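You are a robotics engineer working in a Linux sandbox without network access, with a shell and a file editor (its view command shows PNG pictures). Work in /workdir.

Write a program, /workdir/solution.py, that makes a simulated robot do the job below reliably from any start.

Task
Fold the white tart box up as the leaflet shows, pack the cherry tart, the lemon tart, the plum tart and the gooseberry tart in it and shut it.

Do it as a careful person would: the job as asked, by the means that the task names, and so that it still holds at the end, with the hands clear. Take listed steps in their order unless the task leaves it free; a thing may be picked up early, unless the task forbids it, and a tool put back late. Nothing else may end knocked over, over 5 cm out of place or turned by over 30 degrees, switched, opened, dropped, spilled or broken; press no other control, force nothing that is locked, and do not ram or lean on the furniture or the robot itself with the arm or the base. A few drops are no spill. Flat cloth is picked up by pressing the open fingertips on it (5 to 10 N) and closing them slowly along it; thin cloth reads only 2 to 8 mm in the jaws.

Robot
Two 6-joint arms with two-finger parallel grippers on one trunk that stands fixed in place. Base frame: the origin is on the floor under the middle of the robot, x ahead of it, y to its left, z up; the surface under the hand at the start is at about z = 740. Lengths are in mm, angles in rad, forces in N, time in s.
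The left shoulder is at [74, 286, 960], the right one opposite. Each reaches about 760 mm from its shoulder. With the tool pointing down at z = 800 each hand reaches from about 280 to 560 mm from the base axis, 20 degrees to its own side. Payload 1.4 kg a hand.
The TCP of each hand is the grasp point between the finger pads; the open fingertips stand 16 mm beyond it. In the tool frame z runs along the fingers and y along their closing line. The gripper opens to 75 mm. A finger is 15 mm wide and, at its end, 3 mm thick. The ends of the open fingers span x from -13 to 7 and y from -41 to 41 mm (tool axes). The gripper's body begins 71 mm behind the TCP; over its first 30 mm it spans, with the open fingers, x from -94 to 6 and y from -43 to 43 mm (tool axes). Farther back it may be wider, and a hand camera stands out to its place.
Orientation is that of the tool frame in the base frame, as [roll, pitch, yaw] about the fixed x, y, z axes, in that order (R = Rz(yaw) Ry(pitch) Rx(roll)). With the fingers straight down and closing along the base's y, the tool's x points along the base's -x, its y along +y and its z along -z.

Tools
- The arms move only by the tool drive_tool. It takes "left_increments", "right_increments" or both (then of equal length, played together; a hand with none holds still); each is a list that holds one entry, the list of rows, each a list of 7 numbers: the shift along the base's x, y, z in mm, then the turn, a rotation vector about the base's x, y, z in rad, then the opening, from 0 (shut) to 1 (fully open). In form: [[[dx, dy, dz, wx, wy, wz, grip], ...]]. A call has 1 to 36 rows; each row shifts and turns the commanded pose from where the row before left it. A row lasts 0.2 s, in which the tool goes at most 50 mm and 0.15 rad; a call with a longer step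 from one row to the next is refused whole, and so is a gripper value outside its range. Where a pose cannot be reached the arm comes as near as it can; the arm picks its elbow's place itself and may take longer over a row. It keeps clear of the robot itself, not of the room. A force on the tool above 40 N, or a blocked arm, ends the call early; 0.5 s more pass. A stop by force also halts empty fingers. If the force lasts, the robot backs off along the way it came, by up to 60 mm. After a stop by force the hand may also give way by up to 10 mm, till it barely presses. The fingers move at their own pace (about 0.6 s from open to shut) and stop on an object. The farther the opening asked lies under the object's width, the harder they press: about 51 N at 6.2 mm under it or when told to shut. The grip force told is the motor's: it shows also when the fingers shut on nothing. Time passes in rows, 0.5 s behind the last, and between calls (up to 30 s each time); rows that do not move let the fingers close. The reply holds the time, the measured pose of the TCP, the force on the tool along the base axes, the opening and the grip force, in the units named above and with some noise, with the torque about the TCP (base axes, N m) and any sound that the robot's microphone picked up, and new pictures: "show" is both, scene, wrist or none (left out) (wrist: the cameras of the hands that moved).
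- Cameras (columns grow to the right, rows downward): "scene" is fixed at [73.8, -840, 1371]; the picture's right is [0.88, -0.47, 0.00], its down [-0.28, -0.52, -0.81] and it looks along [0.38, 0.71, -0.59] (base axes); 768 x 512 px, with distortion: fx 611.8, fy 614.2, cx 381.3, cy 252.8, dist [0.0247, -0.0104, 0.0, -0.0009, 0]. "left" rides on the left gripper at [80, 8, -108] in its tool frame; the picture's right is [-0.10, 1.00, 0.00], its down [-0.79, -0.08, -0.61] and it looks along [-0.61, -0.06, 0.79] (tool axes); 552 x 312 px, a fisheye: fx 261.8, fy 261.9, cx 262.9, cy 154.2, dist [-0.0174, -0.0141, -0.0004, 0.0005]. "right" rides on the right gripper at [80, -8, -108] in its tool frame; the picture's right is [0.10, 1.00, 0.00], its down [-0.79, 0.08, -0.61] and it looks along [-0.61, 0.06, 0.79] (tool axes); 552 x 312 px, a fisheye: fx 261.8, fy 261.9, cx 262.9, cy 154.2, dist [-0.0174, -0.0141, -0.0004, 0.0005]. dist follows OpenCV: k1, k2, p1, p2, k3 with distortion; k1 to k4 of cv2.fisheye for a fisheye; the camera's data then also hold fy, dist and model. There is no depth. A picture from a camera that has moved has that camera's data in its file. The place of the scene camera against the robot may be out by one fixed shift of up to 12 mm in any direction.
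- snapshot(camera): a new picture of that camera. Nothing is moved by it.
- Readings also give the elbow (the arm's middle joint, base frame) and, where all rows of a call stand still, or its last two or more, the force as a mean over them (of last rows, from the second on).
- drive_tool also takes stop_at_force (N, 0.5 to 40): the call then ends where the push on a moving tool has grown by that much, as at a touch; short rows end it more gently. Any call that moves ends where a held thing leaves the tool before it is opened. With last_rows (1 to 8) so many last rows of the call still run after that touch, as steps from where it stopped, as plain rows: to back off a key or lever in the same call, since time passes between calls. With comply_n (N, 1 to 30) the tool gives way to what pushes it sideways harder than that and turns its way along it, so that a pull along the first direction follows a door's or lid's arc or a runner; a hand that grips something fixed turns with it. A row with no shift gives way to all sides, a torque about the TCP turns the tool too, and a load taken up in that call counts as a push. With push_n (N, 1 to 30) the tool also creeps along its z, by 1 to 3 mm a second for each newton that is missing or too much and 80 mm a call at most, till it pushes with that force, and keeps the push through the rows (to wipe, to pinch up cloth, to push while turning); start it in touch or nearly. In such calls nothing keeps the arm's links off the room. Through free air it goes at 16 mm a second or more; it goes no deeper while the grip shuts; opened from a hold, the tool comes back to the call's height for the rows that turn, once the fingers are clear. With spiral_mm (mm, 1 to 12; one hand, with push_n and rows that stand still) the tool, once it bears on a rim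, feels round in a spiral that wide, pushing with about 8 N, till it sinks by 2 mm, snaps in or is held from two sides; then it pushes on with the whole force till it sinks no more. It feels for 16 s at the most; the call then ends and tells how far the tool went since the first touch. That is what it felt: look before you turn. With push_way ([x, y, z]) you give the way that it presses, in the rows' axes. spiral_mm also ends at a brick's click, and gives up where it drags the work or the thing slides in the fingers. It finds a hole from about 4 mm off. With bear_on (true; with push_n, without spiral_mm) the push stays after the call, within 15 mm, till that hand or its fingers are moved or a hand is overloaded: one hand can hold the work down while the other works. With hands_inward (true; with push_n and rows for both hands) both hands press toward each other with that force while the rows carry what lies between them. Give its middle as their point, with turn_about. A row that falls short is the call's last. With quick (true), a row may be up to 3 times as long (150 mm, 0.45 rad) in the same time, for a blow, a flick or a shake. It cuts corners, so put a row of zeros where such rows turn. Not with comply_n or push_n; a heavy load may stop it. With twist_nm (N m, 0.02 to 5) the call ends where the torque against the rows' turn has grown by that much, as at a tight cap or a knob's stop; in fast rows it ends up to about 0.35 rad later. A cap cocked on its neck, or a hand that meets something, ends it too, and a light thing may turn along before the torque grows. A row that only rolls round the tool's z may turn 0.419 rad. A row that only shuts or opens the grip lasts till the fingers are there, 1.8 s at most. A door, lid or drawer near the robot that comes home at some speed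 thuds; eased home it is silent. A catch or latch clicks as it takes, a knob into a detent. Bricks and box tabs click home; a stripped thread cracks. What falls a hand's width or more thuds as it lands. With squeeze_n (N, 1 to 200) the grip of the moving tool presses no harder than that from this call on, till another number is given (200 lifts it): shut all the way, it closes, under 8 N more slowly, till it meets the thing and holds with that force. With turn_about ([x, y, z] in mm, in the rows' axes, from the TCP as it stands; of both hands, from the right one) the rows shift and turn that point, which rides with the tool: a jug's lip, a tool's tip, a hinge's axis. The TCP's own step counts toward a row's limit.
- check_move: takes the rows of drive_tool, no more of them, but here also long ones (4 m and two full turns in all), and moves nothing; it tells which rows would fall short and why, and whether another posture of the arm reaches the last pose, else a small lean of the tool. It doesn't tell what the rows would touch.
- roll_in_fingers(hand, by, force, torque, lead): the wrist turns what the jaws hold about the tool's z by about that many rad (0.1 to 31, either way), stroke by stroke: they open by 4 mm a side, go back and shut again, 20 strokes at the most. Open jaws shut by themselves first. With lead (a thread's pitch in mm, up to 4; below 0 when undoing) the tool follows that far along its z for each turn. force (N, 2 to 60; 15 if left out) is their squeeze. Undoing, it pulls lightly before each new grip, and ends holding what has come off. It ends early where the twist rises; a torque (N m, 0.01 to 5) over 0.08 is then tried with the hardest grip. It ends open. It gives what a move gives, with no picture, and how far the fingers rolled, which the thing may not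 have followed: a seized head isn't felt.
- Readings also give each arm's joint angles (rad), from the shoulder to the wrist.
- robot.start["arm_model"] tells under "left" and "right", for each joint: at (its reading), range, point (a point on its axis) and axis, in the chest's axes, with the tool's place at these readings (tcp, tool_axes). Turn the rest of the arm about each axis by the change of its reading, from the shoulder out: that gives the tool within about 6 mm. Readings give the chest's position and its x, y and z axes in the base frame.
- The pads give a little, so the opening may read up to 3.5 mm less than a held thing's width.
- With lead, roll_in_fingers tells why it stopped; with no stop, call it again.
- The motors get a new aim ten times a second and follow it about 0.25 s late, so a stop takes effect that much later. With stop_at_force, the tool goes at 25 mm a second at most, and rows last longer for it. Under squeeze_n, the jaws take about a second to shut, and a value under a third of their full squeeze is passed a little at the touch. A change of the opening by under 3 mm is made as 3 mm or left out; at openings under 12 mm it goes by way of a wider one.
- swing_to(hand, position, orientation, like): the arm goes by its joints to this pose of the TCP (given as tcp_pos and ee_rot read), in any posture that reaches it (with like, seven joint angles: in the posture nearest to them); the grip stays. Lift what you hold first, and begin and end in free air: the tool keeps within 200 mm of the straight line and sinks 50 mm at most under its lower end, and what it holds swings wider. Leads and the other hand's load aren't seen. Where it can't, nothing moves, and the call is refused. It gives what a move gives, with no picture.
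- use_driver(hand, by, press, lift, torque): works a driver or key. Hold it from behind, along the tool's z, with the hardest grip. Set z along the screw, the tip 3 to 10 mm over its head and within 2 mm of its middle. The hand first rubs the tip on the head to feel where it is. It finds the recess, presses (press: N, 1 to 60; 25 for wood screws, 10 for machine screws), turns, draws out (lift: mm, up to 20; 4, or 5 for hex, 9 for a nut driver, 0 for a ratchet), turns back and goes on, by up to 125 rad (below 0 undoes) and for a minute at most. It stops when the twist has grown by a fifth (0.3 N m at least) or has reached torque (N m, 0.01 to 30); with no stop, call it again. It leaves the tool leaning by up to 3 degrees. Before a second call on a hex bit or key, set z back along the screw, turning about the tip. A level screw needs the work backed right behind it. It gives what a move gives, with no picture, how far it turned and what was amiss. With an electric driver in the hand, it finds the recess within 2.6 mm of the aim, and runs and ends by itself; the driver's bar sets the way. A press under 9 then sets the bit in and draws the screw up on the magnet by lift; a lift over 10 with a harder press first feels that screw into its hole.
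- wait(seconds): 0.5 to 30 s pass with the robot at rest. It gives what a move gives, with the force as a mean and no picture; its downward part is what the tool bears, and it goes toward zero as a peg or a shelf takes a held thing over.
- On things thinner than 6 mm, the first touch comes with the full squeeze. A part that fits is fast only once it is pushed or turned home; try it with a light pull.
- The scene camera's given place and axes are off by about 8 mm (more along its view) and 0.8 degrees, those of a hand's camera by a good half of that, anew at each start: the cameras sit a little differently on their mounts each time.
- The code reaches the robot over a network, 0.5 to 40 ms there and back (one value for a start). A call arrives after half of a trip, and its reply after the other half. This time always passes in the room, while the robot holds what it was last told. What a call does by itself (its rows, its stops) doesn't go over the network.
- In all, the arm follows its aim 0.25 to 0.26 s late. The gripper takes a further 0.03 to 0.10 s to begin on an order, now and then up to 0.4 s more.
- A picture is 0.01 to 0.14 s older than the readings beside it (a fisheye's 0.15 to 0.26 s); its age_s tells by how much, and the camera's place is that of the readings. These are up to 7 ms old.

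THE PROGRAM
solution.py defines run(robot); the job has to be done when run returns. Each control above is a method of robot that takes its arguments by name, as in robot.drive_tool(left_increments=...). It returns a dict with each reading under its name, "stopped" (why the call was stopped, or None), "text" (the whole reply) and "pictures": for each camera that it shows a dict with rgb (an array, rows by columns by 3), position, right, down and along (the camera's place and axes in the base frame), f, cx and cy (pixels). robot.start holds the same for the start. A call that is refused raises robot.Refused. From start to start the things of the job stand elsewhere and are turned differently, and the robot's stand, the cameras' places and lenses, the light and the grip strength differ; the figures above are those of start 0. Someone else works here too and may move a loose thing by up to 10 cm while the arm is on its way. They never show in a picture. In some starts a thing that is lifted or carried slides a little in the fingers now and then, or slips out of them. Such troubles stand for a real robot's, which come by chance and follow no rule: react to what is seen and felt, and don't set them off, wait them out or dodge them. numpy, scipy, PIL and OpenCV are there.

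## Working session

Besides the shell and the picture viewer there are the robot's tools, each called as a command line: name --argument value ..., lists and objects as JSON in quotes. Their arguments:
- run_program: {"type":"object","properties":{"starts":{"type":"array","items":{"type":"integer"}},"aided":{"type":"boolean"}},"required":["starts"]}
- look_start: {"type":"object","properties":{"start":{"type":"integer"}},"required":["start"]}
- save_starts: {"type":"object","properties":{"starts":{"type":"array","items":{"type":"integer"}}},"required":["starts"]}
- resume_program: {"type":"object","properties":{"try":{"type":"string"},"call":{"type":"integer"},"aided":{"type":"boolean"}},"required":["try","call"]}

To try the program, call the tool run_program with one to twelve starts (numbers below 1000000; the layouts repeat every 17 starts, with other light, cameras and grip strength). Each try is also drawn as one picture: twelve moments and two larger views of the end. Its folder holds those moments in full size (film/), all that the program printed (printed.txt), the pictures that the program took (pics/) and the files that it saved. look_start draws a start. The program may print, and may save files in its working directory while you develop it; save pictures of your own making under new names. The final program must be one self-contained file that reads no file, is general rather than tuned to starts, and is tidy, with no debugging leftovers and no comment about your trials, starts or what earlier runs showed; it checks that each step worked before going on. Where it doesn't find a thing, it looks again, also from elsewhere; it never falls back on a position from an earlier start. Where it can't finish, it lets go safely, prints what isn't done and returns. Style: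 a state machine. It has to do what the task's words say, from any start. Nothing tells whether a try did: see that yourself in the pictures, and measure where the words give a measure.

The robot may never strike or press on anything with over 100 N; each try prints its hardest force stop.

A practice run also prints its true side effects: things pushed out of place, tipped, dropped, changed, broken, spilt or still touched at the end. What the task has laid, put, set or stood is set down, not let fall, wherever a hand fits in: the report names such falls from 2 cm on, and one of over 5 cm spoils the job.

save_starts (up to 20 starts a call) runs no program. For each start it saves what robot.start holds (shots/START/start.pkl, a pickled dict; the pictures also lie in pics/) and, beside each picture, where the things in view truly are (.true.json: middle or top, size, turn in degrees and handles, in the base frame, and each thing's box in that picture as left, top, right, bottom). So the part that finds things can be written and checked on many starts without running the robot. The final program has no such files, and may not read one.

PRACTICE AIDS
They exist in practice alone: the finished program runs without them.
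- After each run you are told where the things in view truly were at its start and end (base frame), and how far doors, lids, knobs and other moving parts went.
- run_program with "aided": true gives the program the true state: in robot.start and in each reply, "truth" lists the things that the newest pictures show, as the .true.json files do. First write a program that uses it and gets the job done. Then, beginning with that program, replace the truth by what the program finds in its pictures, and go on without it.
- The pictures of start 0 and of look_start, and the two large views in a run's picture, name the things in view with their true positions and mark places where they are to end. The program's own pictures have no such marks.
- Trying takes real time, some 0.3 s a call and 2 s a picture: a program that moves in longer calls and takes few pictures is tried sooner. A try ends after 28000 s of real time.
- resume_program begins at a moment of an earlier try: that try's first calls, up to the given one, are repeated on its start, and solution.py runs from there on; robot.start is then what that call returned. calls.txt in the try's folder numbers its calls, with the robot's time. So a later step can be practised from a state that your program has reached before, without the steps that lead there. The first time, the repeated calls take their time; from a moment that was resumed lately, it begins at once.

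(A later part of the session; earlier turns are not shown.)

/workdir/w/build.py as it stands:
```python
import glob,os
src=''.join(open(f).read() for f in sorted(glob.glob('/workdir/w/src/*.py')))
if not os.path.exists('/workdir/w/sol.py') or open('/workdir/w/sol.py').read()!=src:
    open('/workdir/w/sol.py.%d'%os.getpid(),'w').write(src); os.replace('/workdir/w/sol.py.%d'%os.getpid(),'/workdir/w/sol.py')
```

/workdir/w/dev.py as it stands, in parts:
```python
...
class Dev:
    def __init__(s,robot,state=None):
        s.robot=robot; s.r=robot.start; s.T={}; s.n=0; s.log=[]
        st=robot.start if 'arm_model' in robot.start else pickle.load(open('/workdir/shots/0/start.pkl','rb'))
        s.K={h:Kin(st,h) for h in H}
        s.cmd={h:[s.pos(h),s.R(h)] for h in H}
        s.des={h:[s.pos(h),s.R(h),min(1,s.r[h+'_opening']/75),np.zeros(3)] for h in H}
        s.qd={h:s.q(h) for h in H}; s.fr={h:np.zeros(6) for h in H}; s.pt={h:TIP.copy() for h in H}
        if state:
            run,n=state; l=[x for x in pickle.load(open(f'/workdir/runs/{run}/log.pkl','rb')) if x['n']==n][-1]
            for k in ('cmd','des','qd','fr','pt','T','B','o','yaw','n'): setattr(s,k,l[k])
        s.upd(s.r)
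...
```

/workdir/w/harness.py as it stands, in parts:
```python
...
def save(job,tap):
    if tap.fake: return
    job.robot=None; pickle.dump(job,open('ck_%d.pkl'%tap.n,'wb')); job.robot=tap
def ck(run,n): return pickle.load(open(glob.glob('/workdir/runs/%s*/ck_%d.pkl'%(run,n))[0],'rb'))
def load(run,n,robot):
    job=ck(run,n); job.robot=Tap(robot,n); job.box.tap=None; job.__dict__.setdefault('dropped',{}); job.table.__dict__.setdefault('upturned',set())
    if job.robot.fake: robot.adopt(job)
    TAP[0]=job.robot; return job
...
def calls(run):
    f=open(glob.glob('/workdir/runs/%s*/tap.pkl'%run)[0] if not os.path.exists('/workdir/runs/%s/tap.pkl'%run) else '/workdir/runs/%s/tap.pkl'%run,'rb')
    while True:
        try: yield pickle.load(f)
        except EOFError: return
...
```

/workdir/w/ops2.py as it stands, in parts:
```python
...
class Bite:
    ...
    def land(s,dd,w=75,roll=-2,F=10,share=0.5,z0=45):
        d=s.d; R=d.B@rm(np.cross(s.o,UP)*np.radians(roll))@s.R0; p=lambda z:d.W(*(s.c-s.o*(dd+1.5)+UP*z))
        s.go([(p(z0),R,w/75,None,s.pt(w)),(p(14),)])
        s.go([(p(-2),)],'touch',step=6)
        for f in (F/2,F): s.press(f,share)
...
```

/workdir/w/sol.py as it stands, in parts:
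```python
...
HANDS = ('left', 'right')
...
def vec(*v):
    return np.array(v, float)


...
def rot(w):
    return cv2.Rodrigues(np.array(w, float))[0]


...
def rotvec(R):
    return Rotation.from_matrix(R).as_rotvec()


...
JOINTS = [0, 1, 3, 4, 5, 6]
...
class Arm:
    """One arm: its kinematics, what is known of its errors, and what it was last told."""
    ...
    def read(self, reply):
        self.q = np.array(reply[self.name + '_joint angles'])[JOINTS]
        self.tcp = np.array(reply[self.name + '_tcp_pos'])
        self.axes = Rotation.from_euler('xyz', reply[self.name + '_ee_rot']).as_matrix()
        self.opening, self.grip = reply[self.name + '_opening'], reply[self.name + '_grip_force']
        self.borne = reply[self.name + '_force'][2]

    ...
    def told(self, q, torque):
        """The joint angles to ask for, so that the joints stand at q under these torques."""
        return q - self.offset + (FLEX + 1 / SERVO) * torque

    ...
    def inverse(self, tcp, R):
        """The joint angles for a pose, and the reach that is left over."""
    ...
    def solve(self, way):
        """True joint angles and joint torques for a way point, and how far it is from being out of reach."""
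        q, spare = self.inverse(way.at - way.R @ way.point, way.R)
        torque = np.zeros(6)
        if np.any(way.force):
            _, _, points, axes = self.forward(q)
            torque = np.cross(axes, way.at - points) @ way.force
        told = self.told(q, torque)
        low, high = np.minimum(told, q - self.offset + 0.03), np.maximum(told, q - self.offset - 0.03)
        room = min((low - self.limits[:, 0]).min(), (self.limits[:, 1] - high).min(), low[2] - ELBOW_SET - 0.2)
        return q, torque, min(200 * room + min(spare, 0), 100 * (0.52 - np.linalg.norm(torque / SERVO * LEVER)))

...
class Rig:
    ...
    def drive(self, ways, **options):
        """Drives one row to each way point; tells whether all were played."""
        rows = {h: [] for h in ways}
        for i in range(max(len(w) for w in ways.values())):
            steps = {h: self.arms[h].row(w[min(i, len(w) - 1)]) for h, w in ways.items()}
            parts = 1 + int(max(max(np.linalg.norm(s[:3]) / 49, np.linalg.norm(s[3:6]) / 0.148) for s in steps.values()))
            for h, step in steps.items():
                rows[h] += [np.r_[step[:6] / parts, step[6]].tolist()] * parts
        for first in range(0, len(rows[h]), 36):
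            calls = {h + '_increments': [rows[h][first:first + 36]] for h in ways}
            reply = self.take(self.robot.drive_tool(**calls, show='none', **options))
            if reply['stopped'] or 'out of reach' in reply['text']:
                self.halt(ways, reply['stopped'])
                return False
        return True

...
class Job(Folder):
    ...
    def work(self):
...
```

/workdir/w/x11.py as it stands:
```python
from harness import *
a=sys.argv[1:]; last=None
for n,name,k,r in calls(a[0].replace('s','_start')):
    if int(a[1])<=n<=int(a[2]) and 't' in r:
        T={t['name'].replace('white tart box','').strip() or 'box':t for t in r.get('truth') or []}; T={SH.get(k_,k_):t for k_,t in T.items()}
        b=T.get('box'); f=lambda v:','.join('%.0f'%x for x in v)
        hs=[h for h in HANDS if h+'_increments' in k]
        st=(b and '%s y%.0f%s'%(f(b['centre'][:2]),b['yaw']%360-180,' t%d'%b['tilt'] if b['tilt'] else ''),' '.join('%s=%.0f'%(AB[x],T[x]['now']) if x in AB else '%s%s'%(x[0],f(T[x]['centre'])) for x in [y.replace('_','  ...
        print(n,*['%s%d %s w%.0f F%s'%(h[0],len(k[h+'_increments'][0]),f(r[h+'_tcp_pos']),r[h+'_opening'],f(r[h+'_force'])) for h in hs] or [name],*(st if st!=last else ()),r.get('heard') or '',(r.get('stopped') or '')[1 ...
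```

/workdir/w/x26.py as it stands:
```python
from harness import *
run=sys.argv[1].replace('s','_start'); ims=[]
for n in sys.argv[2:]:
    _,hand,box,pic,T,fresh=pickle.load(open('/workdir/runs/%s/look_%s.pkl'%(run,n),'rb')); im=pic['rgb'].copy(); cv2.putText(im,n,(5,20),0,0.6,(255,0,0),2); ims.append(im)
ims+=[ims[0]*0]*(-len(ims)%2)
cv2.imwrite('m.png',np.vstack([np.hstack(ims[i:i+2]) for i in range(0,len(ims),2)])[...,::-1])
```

```bash
cd /workdir/w; export OMP_NUM_THREADS=1 OPENBLAS_NUM_THREADS=1; python x11.py 103s112 124 242 far_side | cut -c1-140 | grep -v snapshot | head -120; python - <<'E'
from harness import *
for n in (120,135,157,229,251,283,609,900):
    try: j=ck('103_start112',n)
    except: continue
    print(n,'origin',j.box.origin,'tiltR',j.box.R[2],[ (h,np.degrees(a.offset),a.errors[15:]) for h,a in j.arms.items()][0])
E
```

```text
125 l1 498,45,791 w75 F-0,0,1 411,-1 y-1 FS=0  
126 l2 508,39,772 w75 F-2,2,2 411,-1 y-1 FS=-0  
127 l1 509,39,769 w75 F-3,2,0  
128 l1 513,37,771 w75 F-3,0,2  
129 l1 495,48,755 w75 F2,-1,0  
130 l13 499,43,755 w75 F-4,2,1  row 13 (left hand): the arm was blocked (hand on 
131 l4 506,37,829 w75 F2,-2,-0  
132 l1 502,39,822 w75 F2,-1,0  
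133 l1 507,41,833 w75 F-2,2,-1  
134 l1 506,38,835 w75 F-4,2,-0  
135 l1 509,39,835 w75 F-0,0,0  
136 l3 508,35,801 w75 F-0,-0,0  
138 l2 512,33,804 w75 F-3,2,-0  
139 l2 525,26,784 w75 F-2,1,3  
140 l1 525,26,783 w75 F-7,4,9  
141 l1 525,26,784 w75 F1,-1,2  row 1 (left hand): the arm was blocked (hand on s
142 l15 506,30,755 w74 F1,-1,25  
143 l15 483,37,772 w58 F2,-0,22  
144 l25 520,31,854 w75 F-2,1,-1 410,-1 y-1 FS=0  
145 l3 514,25,805 w75 F2,-1,-0  
147 l2 512,30,812 w75 F-0,-1,-1  
148 l2 518,29,784 w75 F-3,1,3 410,-1 y-1 FS=-0  
149 l1 526,23,787 w75 F-1,-1,5 410,0 y-1 FS=-0  
150 l1 508,35,761 w75 F2,-3,8  
151 l1 507,36,765 w75 F2,-3,6  
152 l13 507,33,753 w75 F-2,1,2 409,0 y-1 FS=-0  row 13 (left hand): the arm was blocked (hand on 
153 l4 500,36,824 w75 F2,-2,0  
154 l1 504,34,825 w75 F2,-2,-0  
155 l1 507,36,826 w75 F2,-1,0  
156 l1 508,34,834 w75 F-2,2,0  
157 l1 508,37,832 w75 F-1,1,-1  
158 l3 511,28,803 w75 F1,-1,0  
160 l2 511,33,805 w75 F-3,2,-0  
161 l2 523,28,785 w75 F-3,2,4  
162 l1 532,21,792 w75 F-3,1,12  
163 l1 534,21,792 w75 F-0,-1,2 410,0 y-1 FS=-0  row 1 (left hand): the arm was blocked (hand on s
164 l17 505,30,754 w75 F-1,-0,25  
165 l15 484,37,772 w58 F2,-0,20 409,0 y-1 FS=-0  
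166 l25 518,32,855 w74 F-4,1,-0 409,0 y-1 FS=0  
167 l3 515,24,813 w74 F-2,1,1  
169 l2 513,30,808 w74 F2,-1,0  
170 l2 530,22,794 w75 F-2,1,5 409,0 y-1 FS=-0  
171 l1 524,24,780 w75 F-1,-2,10  
172 l1 511,32,762 w75 F-0,-4,11  
173 l1 513,33,765 w75 F3,-3,7  
174 l13 506,36,750 w74 F1,1,2 410,0 y-1 FS=-0  row 7 (left hand): the arm was blocked (hand on s
175 l4 513,28,837 w74 F2,-1,1  
176 l1 509,32,832 w74 F2,-2,1  
177 l1 513,31,834 w74 F-3,1,1  
178 l1 511,34,830 w74 F1,0,0  
179 l1 510,35,832 w74 F-1,2,-0  
180 l3 509,28,797 w74 F1,-1,-1  
182 l2 506,36,801 w74 F-0,-1,-1  
183 l2 518,33,782 w75 F-2,1,1  
184 l1 534,21,797 w75 F-1,-0,10  
185 l1 517,32,768 w75 F-2,-0,15  
186 l1 504,41,753 w74 F3,-2,11  
187 l13 508,38,757 w74 F-0,-0,3  row 6 (left hand): the arm was blocked (hand on s
188 l4 513,27,836 w74 F1,-0,1  
189 l1 513,28,836 w74 F2,-2,0  
190 l1 511,34,830 w74 F2,-1,0  
191 l1 507,38,829 w74 F-3,2,-1  
192 l1 509,36,830 w74 F-3,2,1  
193 l3 508,33,792 w74 F2,-1,0  
195 l2 512,34,803 w74 F-2,0,1  
196 l2 531,25,791 w74 F-2,1,5  
197 l1 543,16,811 w75 F-19,8,23  
198 l2 544,17,813 w74 F-2,1,4  row 1 (left hand): the arm was blocked (hand on s
199 l19 508,26,754 w74 F-0,-2,27  
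200 l15 486,34,772 w58 F2,-1,20  
201 l25 518,31,848 w75 F-2,1,-0 409,0 y-1 FS=0  
202 l3 515,22,812 w75 F0,0,1  
204 l3 522,17,876 w75 F-2,2,-1  
205 l32 318,398,985 w75 F0,0,1 409,0 y-1   
206 l2 318,399,985 w75 F1,0,0  
207 r1 293,-399,980 w75 F-0,0,-0  
208 r31 494,-76,863 w75 F1,0,0 409,0 y-1 FS=0  
209 r4 503,-70,801 w75 F0,0,1  
211 r3 494,-76,866 w75 F3,1,-0  
212 r31 290,-402,980 w75 F0,0,0 409,0 y-1   
213 r2 289,-402,980 w75 F-0,-0,0  
214 l1 317,399,984 w75 F0,0,-1  
215 l35 545,16,882 w75 F-3,2,-1 409,0 y-1 FS=0  
216 l4 518,29,806 w75 F4,-2,1  
218 l1 509,38,815 w75 F3,-2,-0  
219 l2 513,36,781 w75 F-2,1,0 409,0 y-1 FS=-0  
220 l1 507,38,770 w75 F3,-2,-0  
221 l1 507,39,770 w75 F2,-2,0  
222 l1 507,40,770 w75 F-1,-1,0  
223 l13 501,37,755 w75 F1,0,27  
224 l15 495,36,787 w59 F-2,1,9  row 15 (left hand): the arm was blocked (hand on 
225 l17 497,39,824 w75 F-2,1,-1 406,-2 y-1 FS=0  
226 l1 497,40,824 w75 F-2,0,-0  
227 l1 508,38,844 w75 F-1,1,0  
228 l1 506,38,830 w75 F-1,1,-0  
229 l1 504,42,828 w75 F2,-2,0  
230 l2 507,41,870 w75 F-1,1,0  
231 l27 498,40,866 w75 F0,0,0  
232 l4 507,34,807 w75 F0,0,0  
234 l1 508,30,805 w75 F2,0,0  
235 l2 510,30,775 w75 F-0,0,-0  
236 l1 507,29,769 w75 F-2,1,-1  
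237 l1 510,28,773 w75 F-1,0,-0  
238 l1 510,27,774 w75 F-3,3,-0  
239 l10 503,24,756 w74 F4,1,20  
240 l13 467,27,781 w55 F-1,-2,19 406,-2 y-1 FS=7  
241 l24 511,25,843 w74 F-2,2,-1  
242 l2 508,24,815 w74 F2,-1,0  
120 origin [389.8   1.6 739.9] tiltR [-0. -0.  1.] ('left', array([-0.9,  0.5, -0. ,  6.4,  1. ,  0. ]), array([-0.8,  1.7, -5.3]))
135 origin [390.1   1.7 739.9] tiltR [-0. -0.  1.] ('left', array([-1. ,  0.4, -0.4,  6. ,  0.6, -0.2]), array([-0.7,  1.1, -5.1]))
157 origin [391.2  -2.9 739.9] tiltR [-0. -0.  1.] ('left', array([-1. ,  0.2, -0.4,  6.3,  0.7, -0. ]), array([-0.7,  1.2, -5.1]))
229 origin [398.1   3.1 739.9] tiltR [-0. -0.  1.] ('left', array([-1.7,  0.6, -0.5,  5. ,  0.9,  0.9]), array([ 0.5,  1.5, -6.8]))
251 origin [392.6   2.2 739.9] tiltR [-0. -0.  1.] ('left', array([-1.8,  0.6, -0.3,  6.2,  1.1,  0.7]), array([ 0.5,  1.5, -6.9]))
283 origin [382.9   4.2 739.9] tiltR [-0. -0.  1.] ('left', array([-1.8,  0.4, -0.6,  6.1,  0.8,  0.7]), array([ 0.6,  1.5, -6.9]))
```

```bash
cd /workdir/w; export OMP_NUM_THREADS=1 OPENBLAS_NUM_THREADS=1; python x26.py 103s112 124 137 194 233; ls ../runs/103_start112/film; python - <<'E'
from harness import *
for n,name,k,r in calls('103_start112'):
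    if n in (126,128,129,130,139,140,184,197,198,222,223,224,238,239): print(n,np.degrees(np.array(r['left_joint angles'])[JOINTS]),r['left_torque'],r['left_elbow'],r['left_tcp_pos'],np.degrees(r['left_ee_rot']))
    if n==197: print(r['text'])
j=ck('103_start112',135); a=j.arms['left']; print(np.degrees(a.limits.T)); p=j.bite
for w in (p.hover,p.near,p.land[-1],p.work[-1]):
    q,t,room=a.solve(w); print(np.degrees(q-a.offset),np.degrees(a.told(q,t)),room)
E
```

```text
00_0s.png
01_47s.png
02_81s.png
03_161s.png
04_293s.png
05_415s.png
06_700s.png
07_956s.png
08_1203s.png
09_1486s.png
10_1747s.png
11_2088s.png
126 [ 31.7  69.1  43.1  60.6  83.3 -49.1] [0.05, -0.06, 0.01] [287.0, 160.0, 1053.9] [507.6, 39.2, 772.0] [178.9   9.7  98.6]
128 [ 31.7  73.4  34.8  65.2  83.5 -49.1] [-0.04, -0.12, -0.05] [292.0, 156.1, 1035.0] [512.9, 36.8, 771.0] [179.2   9.2  98.8]
129 [ 31.7  72.9  39.7  65.1  83.7 -48.7] [0.03, 0.03, 0.0] [292.1, 157.1, 1038.0] [494.8, 48.1, 755.0] [-177.5    6.3   99.6]
130 [ 32.9  73.3  39.2  63.9  86.6 -47.6] [-0.01, -0.06, 0.01] [288.9, 152.0, 1036.0] [498.8, 42.7, 754.6] [179.6   5.   99.3]
139 [ 32.   75.2  28.4  66.8  83.3 -49.2] [0.01, -0.07, -0.02] [293.1, 154.0, 1028.0] [525.2, 25.9, 784.1] [177.   11.4  98. ]
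140 [ 32.   73.3  32.3  64.3  83.3 -49.6] [0.09, -0.39, -0.13] [291.0, 154.8, 1036.2] [525.0, 26.2, 783.4] [176.5  11.6  97.4]
184 [ 32.1  73.7  28.6  65.1  83.8 -48.9] [0.1, -0.4, -0.04] [292.1, 154.9, 1034.0] [534.0, 20.7, 796.7] [174.4  12.8  97.7]
197 [ 32.6  71.3  30.7  62.6  85.7 -50.7] [0.24, -0.89, -0.1] [288.1, 153.9, 1043.9] [543.0, 16.5, 810.8] [170.6  12.9  95. ]
t: 336.9
left_tcp_pos: [543.0, 16.5, 810.8]
left_ee_rot: [2.977, 0.225, 1.658]
left_force: [-18.6, 7.8, 23.4]
left_torque: [0.24, -0.89, -0.1]
left_opening: 74.8
left_grip_force: 1.1
left_joint angles: [0.569, 1.244, 0.0, 0.536, 1.093, 1.496, -0.885]
left_elbow: [288.1, 153.9, 1043.9]
right_tcp_pos: [293.3, -398.6, 980.1]
right_ee_rot: [3.133, 0.176, 3.081]
right_force: [0.8, -0.3, 0.0]
right_torque: [-0.01, 0.01, -0.02]
right_opening: 75.0
right_grip_force: 0.1
right_joint angles: [-0.387, -0.065, 0.0, 1.873, 1.171, 1.506, -0.323]
right_elbow: [62.9, -301.0, 1222.9]
left joints allow a turn about the tool's z of: [1.047, 0.0]
chest position: [-0.3, -0.1, 959.9]
chest axes: [[1.0, 0.0, 0.0004], [0.0, 1.0, 0.0002], [-0.0004, -0.0002, 1.0]]
stops so far: 6
198 [ 33.4  70.5  32.4  61.5  88.6 -51. ] [0.04, -0.1, 0.0] [283.9, 151.9, 1048.1] [543.5, 17.4, 812.6] [168.6  10.8  94.3]
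222 [ 26.2  64.9  52.7  62.2  92.2 104.3] [-0.04, -0.03, -0.01] [292.0, 186.0, 1072.2] [506.8, 39.8, 769.8] [-179.2    2.1 -101.9]
223 [ 26.8  66.   53.9  60.5  92.4 104.3] [-0.25, -0.86, 0.02] [293.0, 182.0, 1067.0] [501.3, 37.0, 755.2] [-179.8    2.5 -102.5]
224 [ 31.8  40.8 101.5  12.1 105.5 108.6] [0.11, 0.32, -0.05] [223.9, 199.0, 1159.9] [494.6, 35.5, 787.2] [-150.8    5.2  -98.3]
238 [ 33.4  68.   45.3  58.3  83.9 -57.7] [-0.01, 0.01, -0.02] [280.9, 154.0, 1059.0] [509.6, 26.6, 773.5] [176.    9.6  88.1]
239 [ 33.8  68.   49.2  54.5  83.2 -57.3] [0.15, 0.69, -0.01] [280.0, 153.3, 1059.1] [503.1, 24.4, 755.9] [176.7  10.2  88.2]
[[-148.  -88.    2.  -88.    2. -118.]
 [ 173.  118.  175.   88.  178.  118.]]
[ 32.4  62.9  47.8  59.9  85.6 -48.4] [ 32.4  62.9  47.8  59.9  85.6 -48.4] 52.0
[ 31.7  71.8  38.8  63.5  83.5 -49.1] [ 31.7  71.8  38.8  63.5  83.5 -49.1] 47.51619178889571
[ 31.7  72.5  39.9  61.8  83.5 -49.1] [ 32.7  81.7  44.9  60.8  80.  -48.4] 18.683903850292825
[ 37.9  45.4  93.7  12.   99.6 -46.2] [ 38.   53.6  98.8  19.   93.1 -43.7] 18.123882240896894
```

View /workdir/w/m.png

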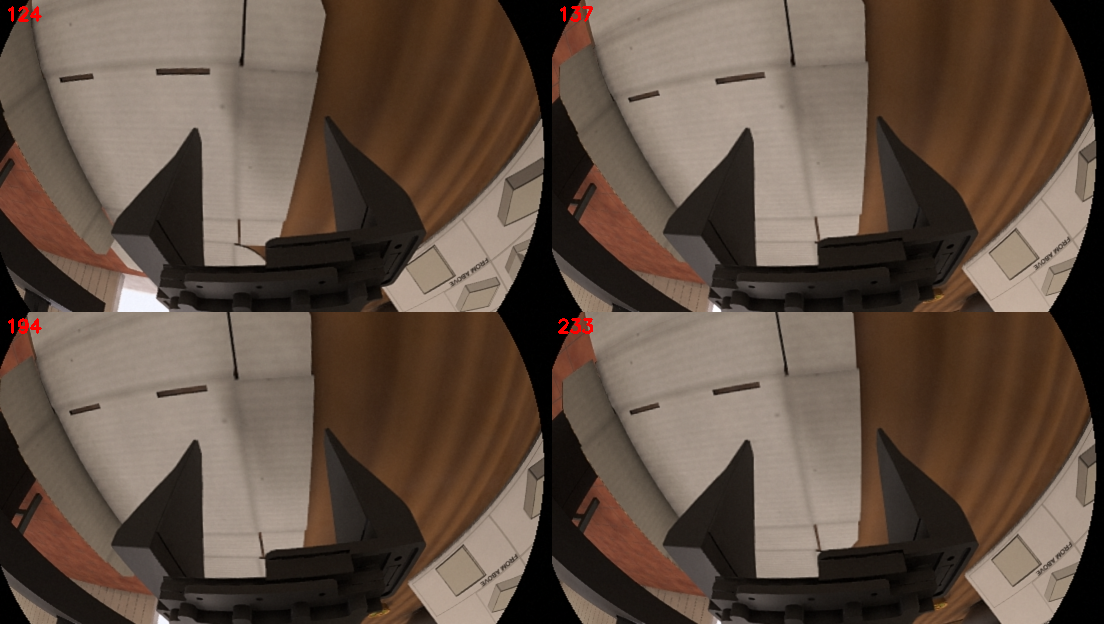

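```bash
cd /workdir/w; export OMP_NUM_THREADS=1 OPENBLAS_NUM_THREADS=1; cat > x28.py <<'E'
from harness import *
run,h,n0,n1=sys.argv[1].replace('s','_start'),sys.argv[2],int(sys.argv[3]),int(sys.argv[4])
a=Arm(h,pickle.load(open('/workdir/shots/0/start.pkl','rb'))); cmd=None
for n,name,k,r in calls(run):
    if 't' not in r: continue
    a.read(r)
    if cmd is None: cmd=a.tcp,a.axes
    if h+'_increments' in k:
        for row in np.array(k[h+'_increments'][0]): cmd=cmd[0]+row[:3],rot(row[3:6])@cmd[1]
        if n0<=n<=n1:
            q,sp=a.inverse(*cmd); print(n,len(k[h+'_increments'][0]),'cmd',np.degrees(q),'spare %.0f'%sp,'err',np.degrees(a.q-q),'F',vec(*r[h+'_force']),(r['stopped'] or '')[11:50],'OOR'*('out of reach' in r['text']))
    if r.get('stopped'): cmd=a.tcp,a.axes
E
python x28.py 103s112 left 121 165
```

```text
121 2 cmd [ 41.6  15.2 111.1  32.6  73.7 -47.9] spare 175 err [ 0.2  0.4  1.  -0.4  0.1  0.1] F [ 0.1  0.1 -0.6]  
122 26 cmd [ 32.2  63.1  33.8  73.4  85.8 -49. ] spare 8 err [ 0.2 -1.7  2.3 -2.5 -0.7  0. ] F [-3.1  2.1 -0.7]  
123 4 cmd [ 32.2  63.3  48.5  58.6  85.8 -49. ] spare 23 err [ 0.2  0.6  0.8 -0.4 -0.4  0. ] F [ 2.2 -1.9  1. ]  
125 1 cmd [ 32.6  63.4  48.7  59.8  86.1 -48.1] spare 24 err [ 0.   0.1  1.5 -0.8 -0.4 -0.2] F [-0.5  0.5  0.7]  
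126 2 cmd [ 31.5  72.2  39.1  63.3  83.2 -49.4] spare 13 err [ 0.2 -3.1  4.  -2.7  0.1  0.3] F [-2.2  1.5  1.9]  
127 1 cmd [ 31.5  75.3  34.   66.7  84.2 -49.4] spare 8 err [ 0.3 -3.8  5.1 -3.5 -0.6  0.1] F [-3.   2.   0.4]  
128 1 cmd [ 31.4  75.7  33.6  67.1  84.2 -48.7] spare 8 err [ 0.3 -2.3  1.1 -1.9 -0.7 -0.4] F [-2.8  0.4  2.3]  
129 1 cmd [ 31.4  72.8  38.6  64.7  84.2 -48.7] spare 12 err [ 0.3  0.1  1.1  0.4 -0.4 -0. ] F [ 2.3 -1.3  0.2]  
130 13 cmd [ 32.4  85.5  42.3  63.   80.7 -48.1] spare 16 err [  0.5 -12.2  -3.1   0.9   5.9   0.5] F [-3.6  2.4  1.3] row 13 (left hand): the arm was blocked 
131 4 cmd [ 32.2  61.4  43.7  65.7  85.2 -48.7] spare 17 err [ 0.2  1.5 -1.2 -0.6 -0.5  0.4] F [ 2.5 -1.7 -0.5]  
132 1 cmd [ 32.2  61.4  43.7  65.7  85.2 -48.7] spare 17 err [ 0.2  1.5  0.3 -0.9 -0.8  0.5] F [ 2.  -0.9  0.3]  
133 1 cmd [ 32.2  60.7  42.1  66.3  87.  -48.9] spare 16 err [ 0.1  0.9  2.1 -1.8 -1.4  0.5] F [-2.2  1.5 -1.3]  
134 1 cmd [ 32.7  62.3  41.3  67.   87.  -48.9] spare 15 err [ 0.1 -0.7  2.3 -2.1 -1.3  0.2] F [-4.1  2.2 -0.4]  
135 1 cmd [ 32.1  62.8  40.9  67.4  86.1 -48.1] spare 14 err [ 0.2 -0.3  1.2 -1.7 -0.6 -0. ] F [-0.4  0.5  0.2]  
136 3 cmd [ 33.4  63.3  46.9  61.5  85.6 -57.8] spare 21 err [-0.3  1.1 -1.   0.1 -0.7  0.4] F [-0.4 -0.5  0.1]  
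138 2 cmd [ 32.3  66.6  39.6  64.6  86.7 -48.2] spare 13 err [ 0.4 -0.1  1.7 -1.7 -1.4 -0.6] F [-3.4  1.9 -0.1]  
139 2 cmd [ 31.6  77.   27.2  70.   83.7 -49.5] spare 4 err [ 0.4 -1.8  1.2 -3.1 -0.4  0.2] F [-1.9  0.6  2.9]  
140 1 cmd [ 31.5  78.4  28.7  71.1  83.7 -48.8] spare 4 err [ 0.5 -5.1  3.6 -6.8 -0.4 -0.8] F [-7.   3.5  9.4]  
141 1 cmd [ 31.4  82.8  22.8  75.8  83.7 -48.3] spare 2 err [  1.5 -11.4  13.5 -14.2   2.4  -1.5] F [ 0.8 -1.2  2.2] row 1 (left hand): the arm was blocked  
142 15 cmd [ 32.7  86.7  36.6  64.5  79.3 -48.2] spare 10 err [ -0.4 -11.6  -1.5  -0.6   2.6   0. ] F [ 0.6 -0.7 24.9]  
143 15 cmd [ 38.4  54.4  96.6  19.7  93.2 -43.6] spare 129 err [-1.1 -8.1 -3.6 -6.   2.5 -1.7] F [ 1.8 -0.5 21.7]  
144 25 cmd [ 32.5  65.6  35.5  69.   84.9 -48.9] spare 9 err [-0.4 -2.   0.3 -1.  -0.8 -0. ] F [-1.8  1.3 -0.9]  
145 3 cmd [ 33.8  67.   41.4  63.3  84.4 -57.9] spare 15 err [-0.7 -0.5 -0.5 -0.1 -1.2  0.4] F [ 2.4 -0.7 -0.1]  
147 2 cmd [ 32.6  63.9  45.4  60.7  86.  -48. ] spare 20 err [ 0.   0.2 -1.5  0.4 -1.7 -0.3] F [-0.2 -0.8 -0.7]  
148 2 cmd [ 31.8  74.7  34.4  65.6  83.  -49.3] spare 8 err [-0.2 -4.1  3.1 -3.4 -0.8  0.5] F [-3.   1.1  2.6]  
149 1 cmd [ 32.5  78.8  30.6  69.1  84.9 -49.3] spare 6 err [-0.3 -5.5  1.1 -4.7 -1.5 -0.1] F [-0.9 -0.7  5.2]  
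150 1 cmd [ 31.9  80.8  32.6  70.5  84.8 -48.5] spare 7 err [ 0.2 -5.  -0.2 -3.8 -1.4 -0.9] F [ 2.  -3.3  8.3]  
151 1 cmd [ 31.9  77.1  36.3  68.   84.7 -48. ] spare 10 err [ 0.2 -3.1 -1.2 -2.5 -1.4 -1.2] F [ 2.4 -3.1  6. ]  
152 13 cmd [ 33.   94.5  31.8  69.9  81.1 -47.8] spare 6 err [  0.4 -18.2   1.5  -4.9   5.5  -0. ] F [-2.5  1.1  2.1] row 13 (left hand): the arm was blocked 
153 4 cmd [ 32.6  63.3  40.5  66.9  85.1 -48.6] spare 14 err [ 0.   1.7 -1.1  1.4 -1.3  0.4] F [ 2.4 -1.7  0.3]  
154 1 cmd [ 32.6  63.3  40.5  66.9  85.1 -48.6] spare 14 err [ 0.   1.7 -1.3  0.7 -1.3  0.4] F [ 1.9 -2.1 -0.2]  
155 1 cmd [ 33.1  62.3  41.4  65.3  87.5 -48.6] spare 15 err [-0.3  2.  -0.8  0.8 -1.9  0.2] F [ 2.4 -1.3  0.2]  
156 1 cmd [ 33.1  62.1  40.   66.4  87.5 -47.9] spare 13 err [-0.3  1.4  0.2  0.1 -2.  -0.4] F [-1.7  1.6  0. ]  
157 1 cmd [ 33.1  63.7  40.1  66.4  87.5 -47.9] spare 14 err [-0.5 -0.1  0.6  0.2 -2.  -0.4] F [-1.   0.7 -1.1]  
158 3 cmd [ 34.   64.1  46.3  60.2  86.  -57.6] spare 21 err [-0.6  1.4 -2.9  1.9 -1.2  0.4] F [ 1.2 -1.1  0.1]  
160 2 cmd [ 32.6  65.3  42.8  61.8  87.3 -47.8] spare 17 err [ 0.2  0.2  0.1  0.  -1.9 -0.4] F [-2.7  1.9 -0.2]  
161 2 cmd [ 31.9  74.7  32.7  66.   84.3 -49. ] spare 7 err [ 0.  -2.6  1.6 -2.4 -1.1  0. ] F [-3.   1.8  4.4]  
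162 1 cmd [ 31.9  78.8  28.6  69.8  84.3 -48.3] spare 4 err [ 0.  -5.4  1.7 -5.7 -1.1 -0.6] F [-3.4  1.1 12.2]  
163 1 cmd [ 31.9  82.9  27.6  73.6  84.3 -48.3] spare 4 err [  1.7 -11.3   6.7 -12.4   3.7  -2.1] F [-0.3 -0.7  2.1] row 1 (left hand): the arm was blocked  
164 17 cmd [ 32.7  85.9  38.5  63.5  79.4 -47.8] spare 12 err [ -0.6 -11.7  -1.5  -0.6   2.3   0.2] F [-1.3 -0.1 24.7]  
165 15 cmd [ 38.4  54.3  96.9  19.5  93.4 -43.2] spare 130 err [-1.2 -8.3 -3.6 -6.4  1.8 -1.5] F [ 1.8 -0.2 20.1]  
```

```bash
cd /workdir/w; python - <<'E'
import cv2,numpy as np
a=[cv2.imread('/workdir/runs/103_start112/film/'+f) for f in ('04_293s.png','05_415s.png')]
print(a[0].shape); cv2.imwrite('m.png',np.hstack(a))
E
```

```text
(400, 640, 3)
```

View /workdir/w/m.png

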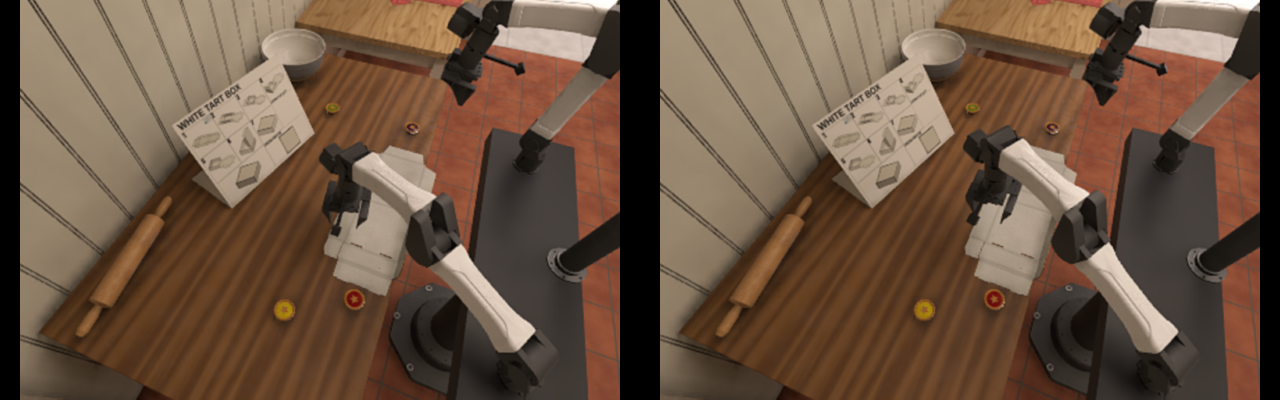

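```bash
cd /workdir/w; export OMP_NUM_THREADS=1 OPENBLAS_NUM_THREADS=1; cat > x29.py <<'E'
from harness import *
rows=[]
for d in sorted(glob.glob('/workdir/runs/103_*')+glob.glob('/workdir/runs/098_*')):
  run=d.split('/')[-1]
  for h in HANDS:
    a=Arm(h,pickle.load(open('/workdir/shots/0/start.pkl','rb'))); cmd=None; good=True
    for n,name,k,r in calls(run):
        if 't' not in r: continue
        a.read(r)
        if cmd is None: cmd=a.tcp,a.axes
        if h+'_increments' in k:
            for row in np.array(k[h+'_increments'][0]): cmd=cmd[0]+row[:3],rot(row[3:6])@cmd[1]
            q,sp=a.inverse(*cmd)
            if run=='103_start112' and h=='left' and 122<=n<=141: print(n,'cmd',cmd[0],'got',a.tcp,'rot err',np.degrees(rotvec(a.axes@cmd[1].T)),'F',vec(*r[h+'_force']),'sp %.0f'%sp)
            if good and not r['stopped'] and cmd[0][2]>800 and a.opening>70: rows.append((sp,*np.degrees(a.q-q),np.linalg.norm(a.tcp-cmd[0]),*r[h+'_force'],np.degrees(q[3]),np.degrees(q[1])))
        if r.get('stopped'): cmd=a.tcp,a.axes; good=False
rows=np.array(rows); np.save('/tmp/rows.npy',rows)
for lo,hi in ((0,5),(5,8),(8,11),(11,15),(15,20),(20,30),(30,50),(50,100),(100,400)):
    m=rows[(rows[:,0]>=lo)&(rows[:,0]<hi)]
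    if len(m): print(lo,hi,len(m),'mean',m[:,1:8].mean(0),'sd',m[:,1:8].std(0),'F sd',m[:,8:11].std(0))
E
python x29.py
```

```text
122 cmd [509.8  41.5 865.9] got [511.4  35.4 870.3] rot err [-1.6 -1.2 -0.4] F [-3.1  2.1 -0.7] sp 8
123 cmd [509.2  41.9 800. ] got [505.   40.9 792.4] rot err [ 0.1  0.9 -0.2] F [ 2.2 -1.9  1. ] sp 23
125 cmd [501.7  43.5 797.8] got [497.7  44.9 790.6] rot err [ 0.1  0.9 -0.2] F [-0.5  0.5  0.7] sp 24
126 cmd [506.9  42.  763.3] got [507.6  39.2 772. ] rot err [-0.8 -1.5  0.1] F [-2.2  1.5  1.9] sp 13
127 cmd [507.8  44.9 758.7] got [508.9  39.2 769.4] rot err [-1.6 -1.5 -0.3] F [-3.   2.   0.4] sp 8
128 cmd [506.5  46.6 757. ] got [512.9  36.8 771. ] rot err [-2.  -2.3 -0.8] F [-2.8  0.4  2.3] sp 8
129 cmd [503.7  48.3 760.8] got [494.8  48.1 755. ] rot err [ 0.4  1.7 -0.4] F [ 2.3 -1.3  0.2] sp 12
130 cmd [434.1  69.4 644.6] got [498.8  42.7 754.6] rot err [ -2.7 -15.3  -0.5] F [-3.6  2.4  1.3] sp 16
131 cmd [505.1  42.1 836.6] got [506.3  36.6 828.6] rot err [-0.7  0.2  0.2] F [ 2.5 -1.7 -0.5] sp 17
132 cmd [505.1  42.1 836.6] got [502.   39.2 821.7] rot err [-0.2  1.2  0.1] F [ 2.  -0.9  0.3] sp 17
133 cmd [513.1  43.7 850.7] got [506.9  40.7 832.8] rot err [-0.6  1.9  0.1] F [-2.2  1.5 -1.3] sp 16
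134 cmd [508.3  41.9 840.2] got [506.1  38.2 835.3] rot err [-1.3  0.4  0. ] F [-4.1  2.2 -0.4] sp 15
135 cmd [508.   44.5 837.1] got [508.6  39.  834.7] rot err [-1.  -0.5 -0.4] F [-0.4  0.5  0.2] sp 14
136 cmd [505.9  34.9 806.6] got [507.5  34.8 801.4] rot err [-0.6  0.5  0.6] F [-0.4 -0.5  0.1] sp 21
138 cmd [515.3  39.2 811.1] got [512.1  32.7 804.1] rot err [-1.1  0.5 -1.2] F [-3.4  1.9 -0.1] sp 13
139 cmd [515.5  37.4 772.6] got [525.2  25.9 784.1] rot err [-2.5 -3.  -0.1] F [-1.9  0.6  2.9] sp 4
140 cmd [501.6  46.6 754.4] got [525.   26.2 783.4] rot err [-4.7 -7.  -1.4] F [-7.   3.5  9.4] sp 4
141 cmd [493.3  52.4 742.5] got [524.7  26.3 783.9] rot err [ -4.3 -11.7  -2.8] F [ 0.8 -1.2  2.2] sp 2
0 5 14 mean [-0.2 -0.8  1.4 -2.5 -0.3 -0.4 10.2] sd [ 0.1  0.6  1.8  3.3  0.2  0.2 10. ] F sd [3.  3.5 1.1]
5 8 10 mean [-0.2 -0.8  1.  -0.6 -0.1 -0.   5.9] sd [0.2 0.8 0.9 0.8 0.4 0.5 2.7] F sd [1.2 1.6 0.4]
8 11 11 mean [-0.1 -0.1  0.7 -0.6  0.2  0.   8.6] sd [0.2 1.1 1.2 1.  0.3 0.3 5.1] F sd [2.  1.8 0.6]
11 15 31 mean [-0.1 -0.2  0.4 -0.2 -0.1 -0.   5.7] sd [0.2 0.9 0.9 0.5 0.4 0.4 2.6] F sd [1.8 1.6 0.7]
15 20 16 mean [ 0.   0.1  0.3 -0.2  0.2  0.2  5.6] sd [0.2 1.  1.1 0.7 0.3 0.3 3.8] F sd [1.5 1.2 0.6]
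20 30 67 mean [ 0.   0.4  0.4 -0.3  0.3  0.1  9.2] sd [0.2 1.  0.9 0.6 0.3 0.3 3.8] F sd [1.3 0.8 0.6]
30 50 152 mean [-0.2  0.1  0.1 -0.  -0.   0.   6.3] sd [0.2 0.9 0.8 0.5 0.3 0.4 3.4] F sd [1.5 1.1 0.6]
50 100 846 mean [-0.1 -0.2  0.5 -0.3 -0.1 -0.1  4.8] sd [0.3 0.8 0.6 0.6 0.4 0.4 3.2] F sd [1.  0.7 0.6]
100 400 1980 mean [ 0.1  0.3 -0.   0.   0.1  0.1  4.5] sd [0.3 0.6 0.6 0.5 0.4 0.4 2.5] F sd [0.9 0.6 0.6]
```

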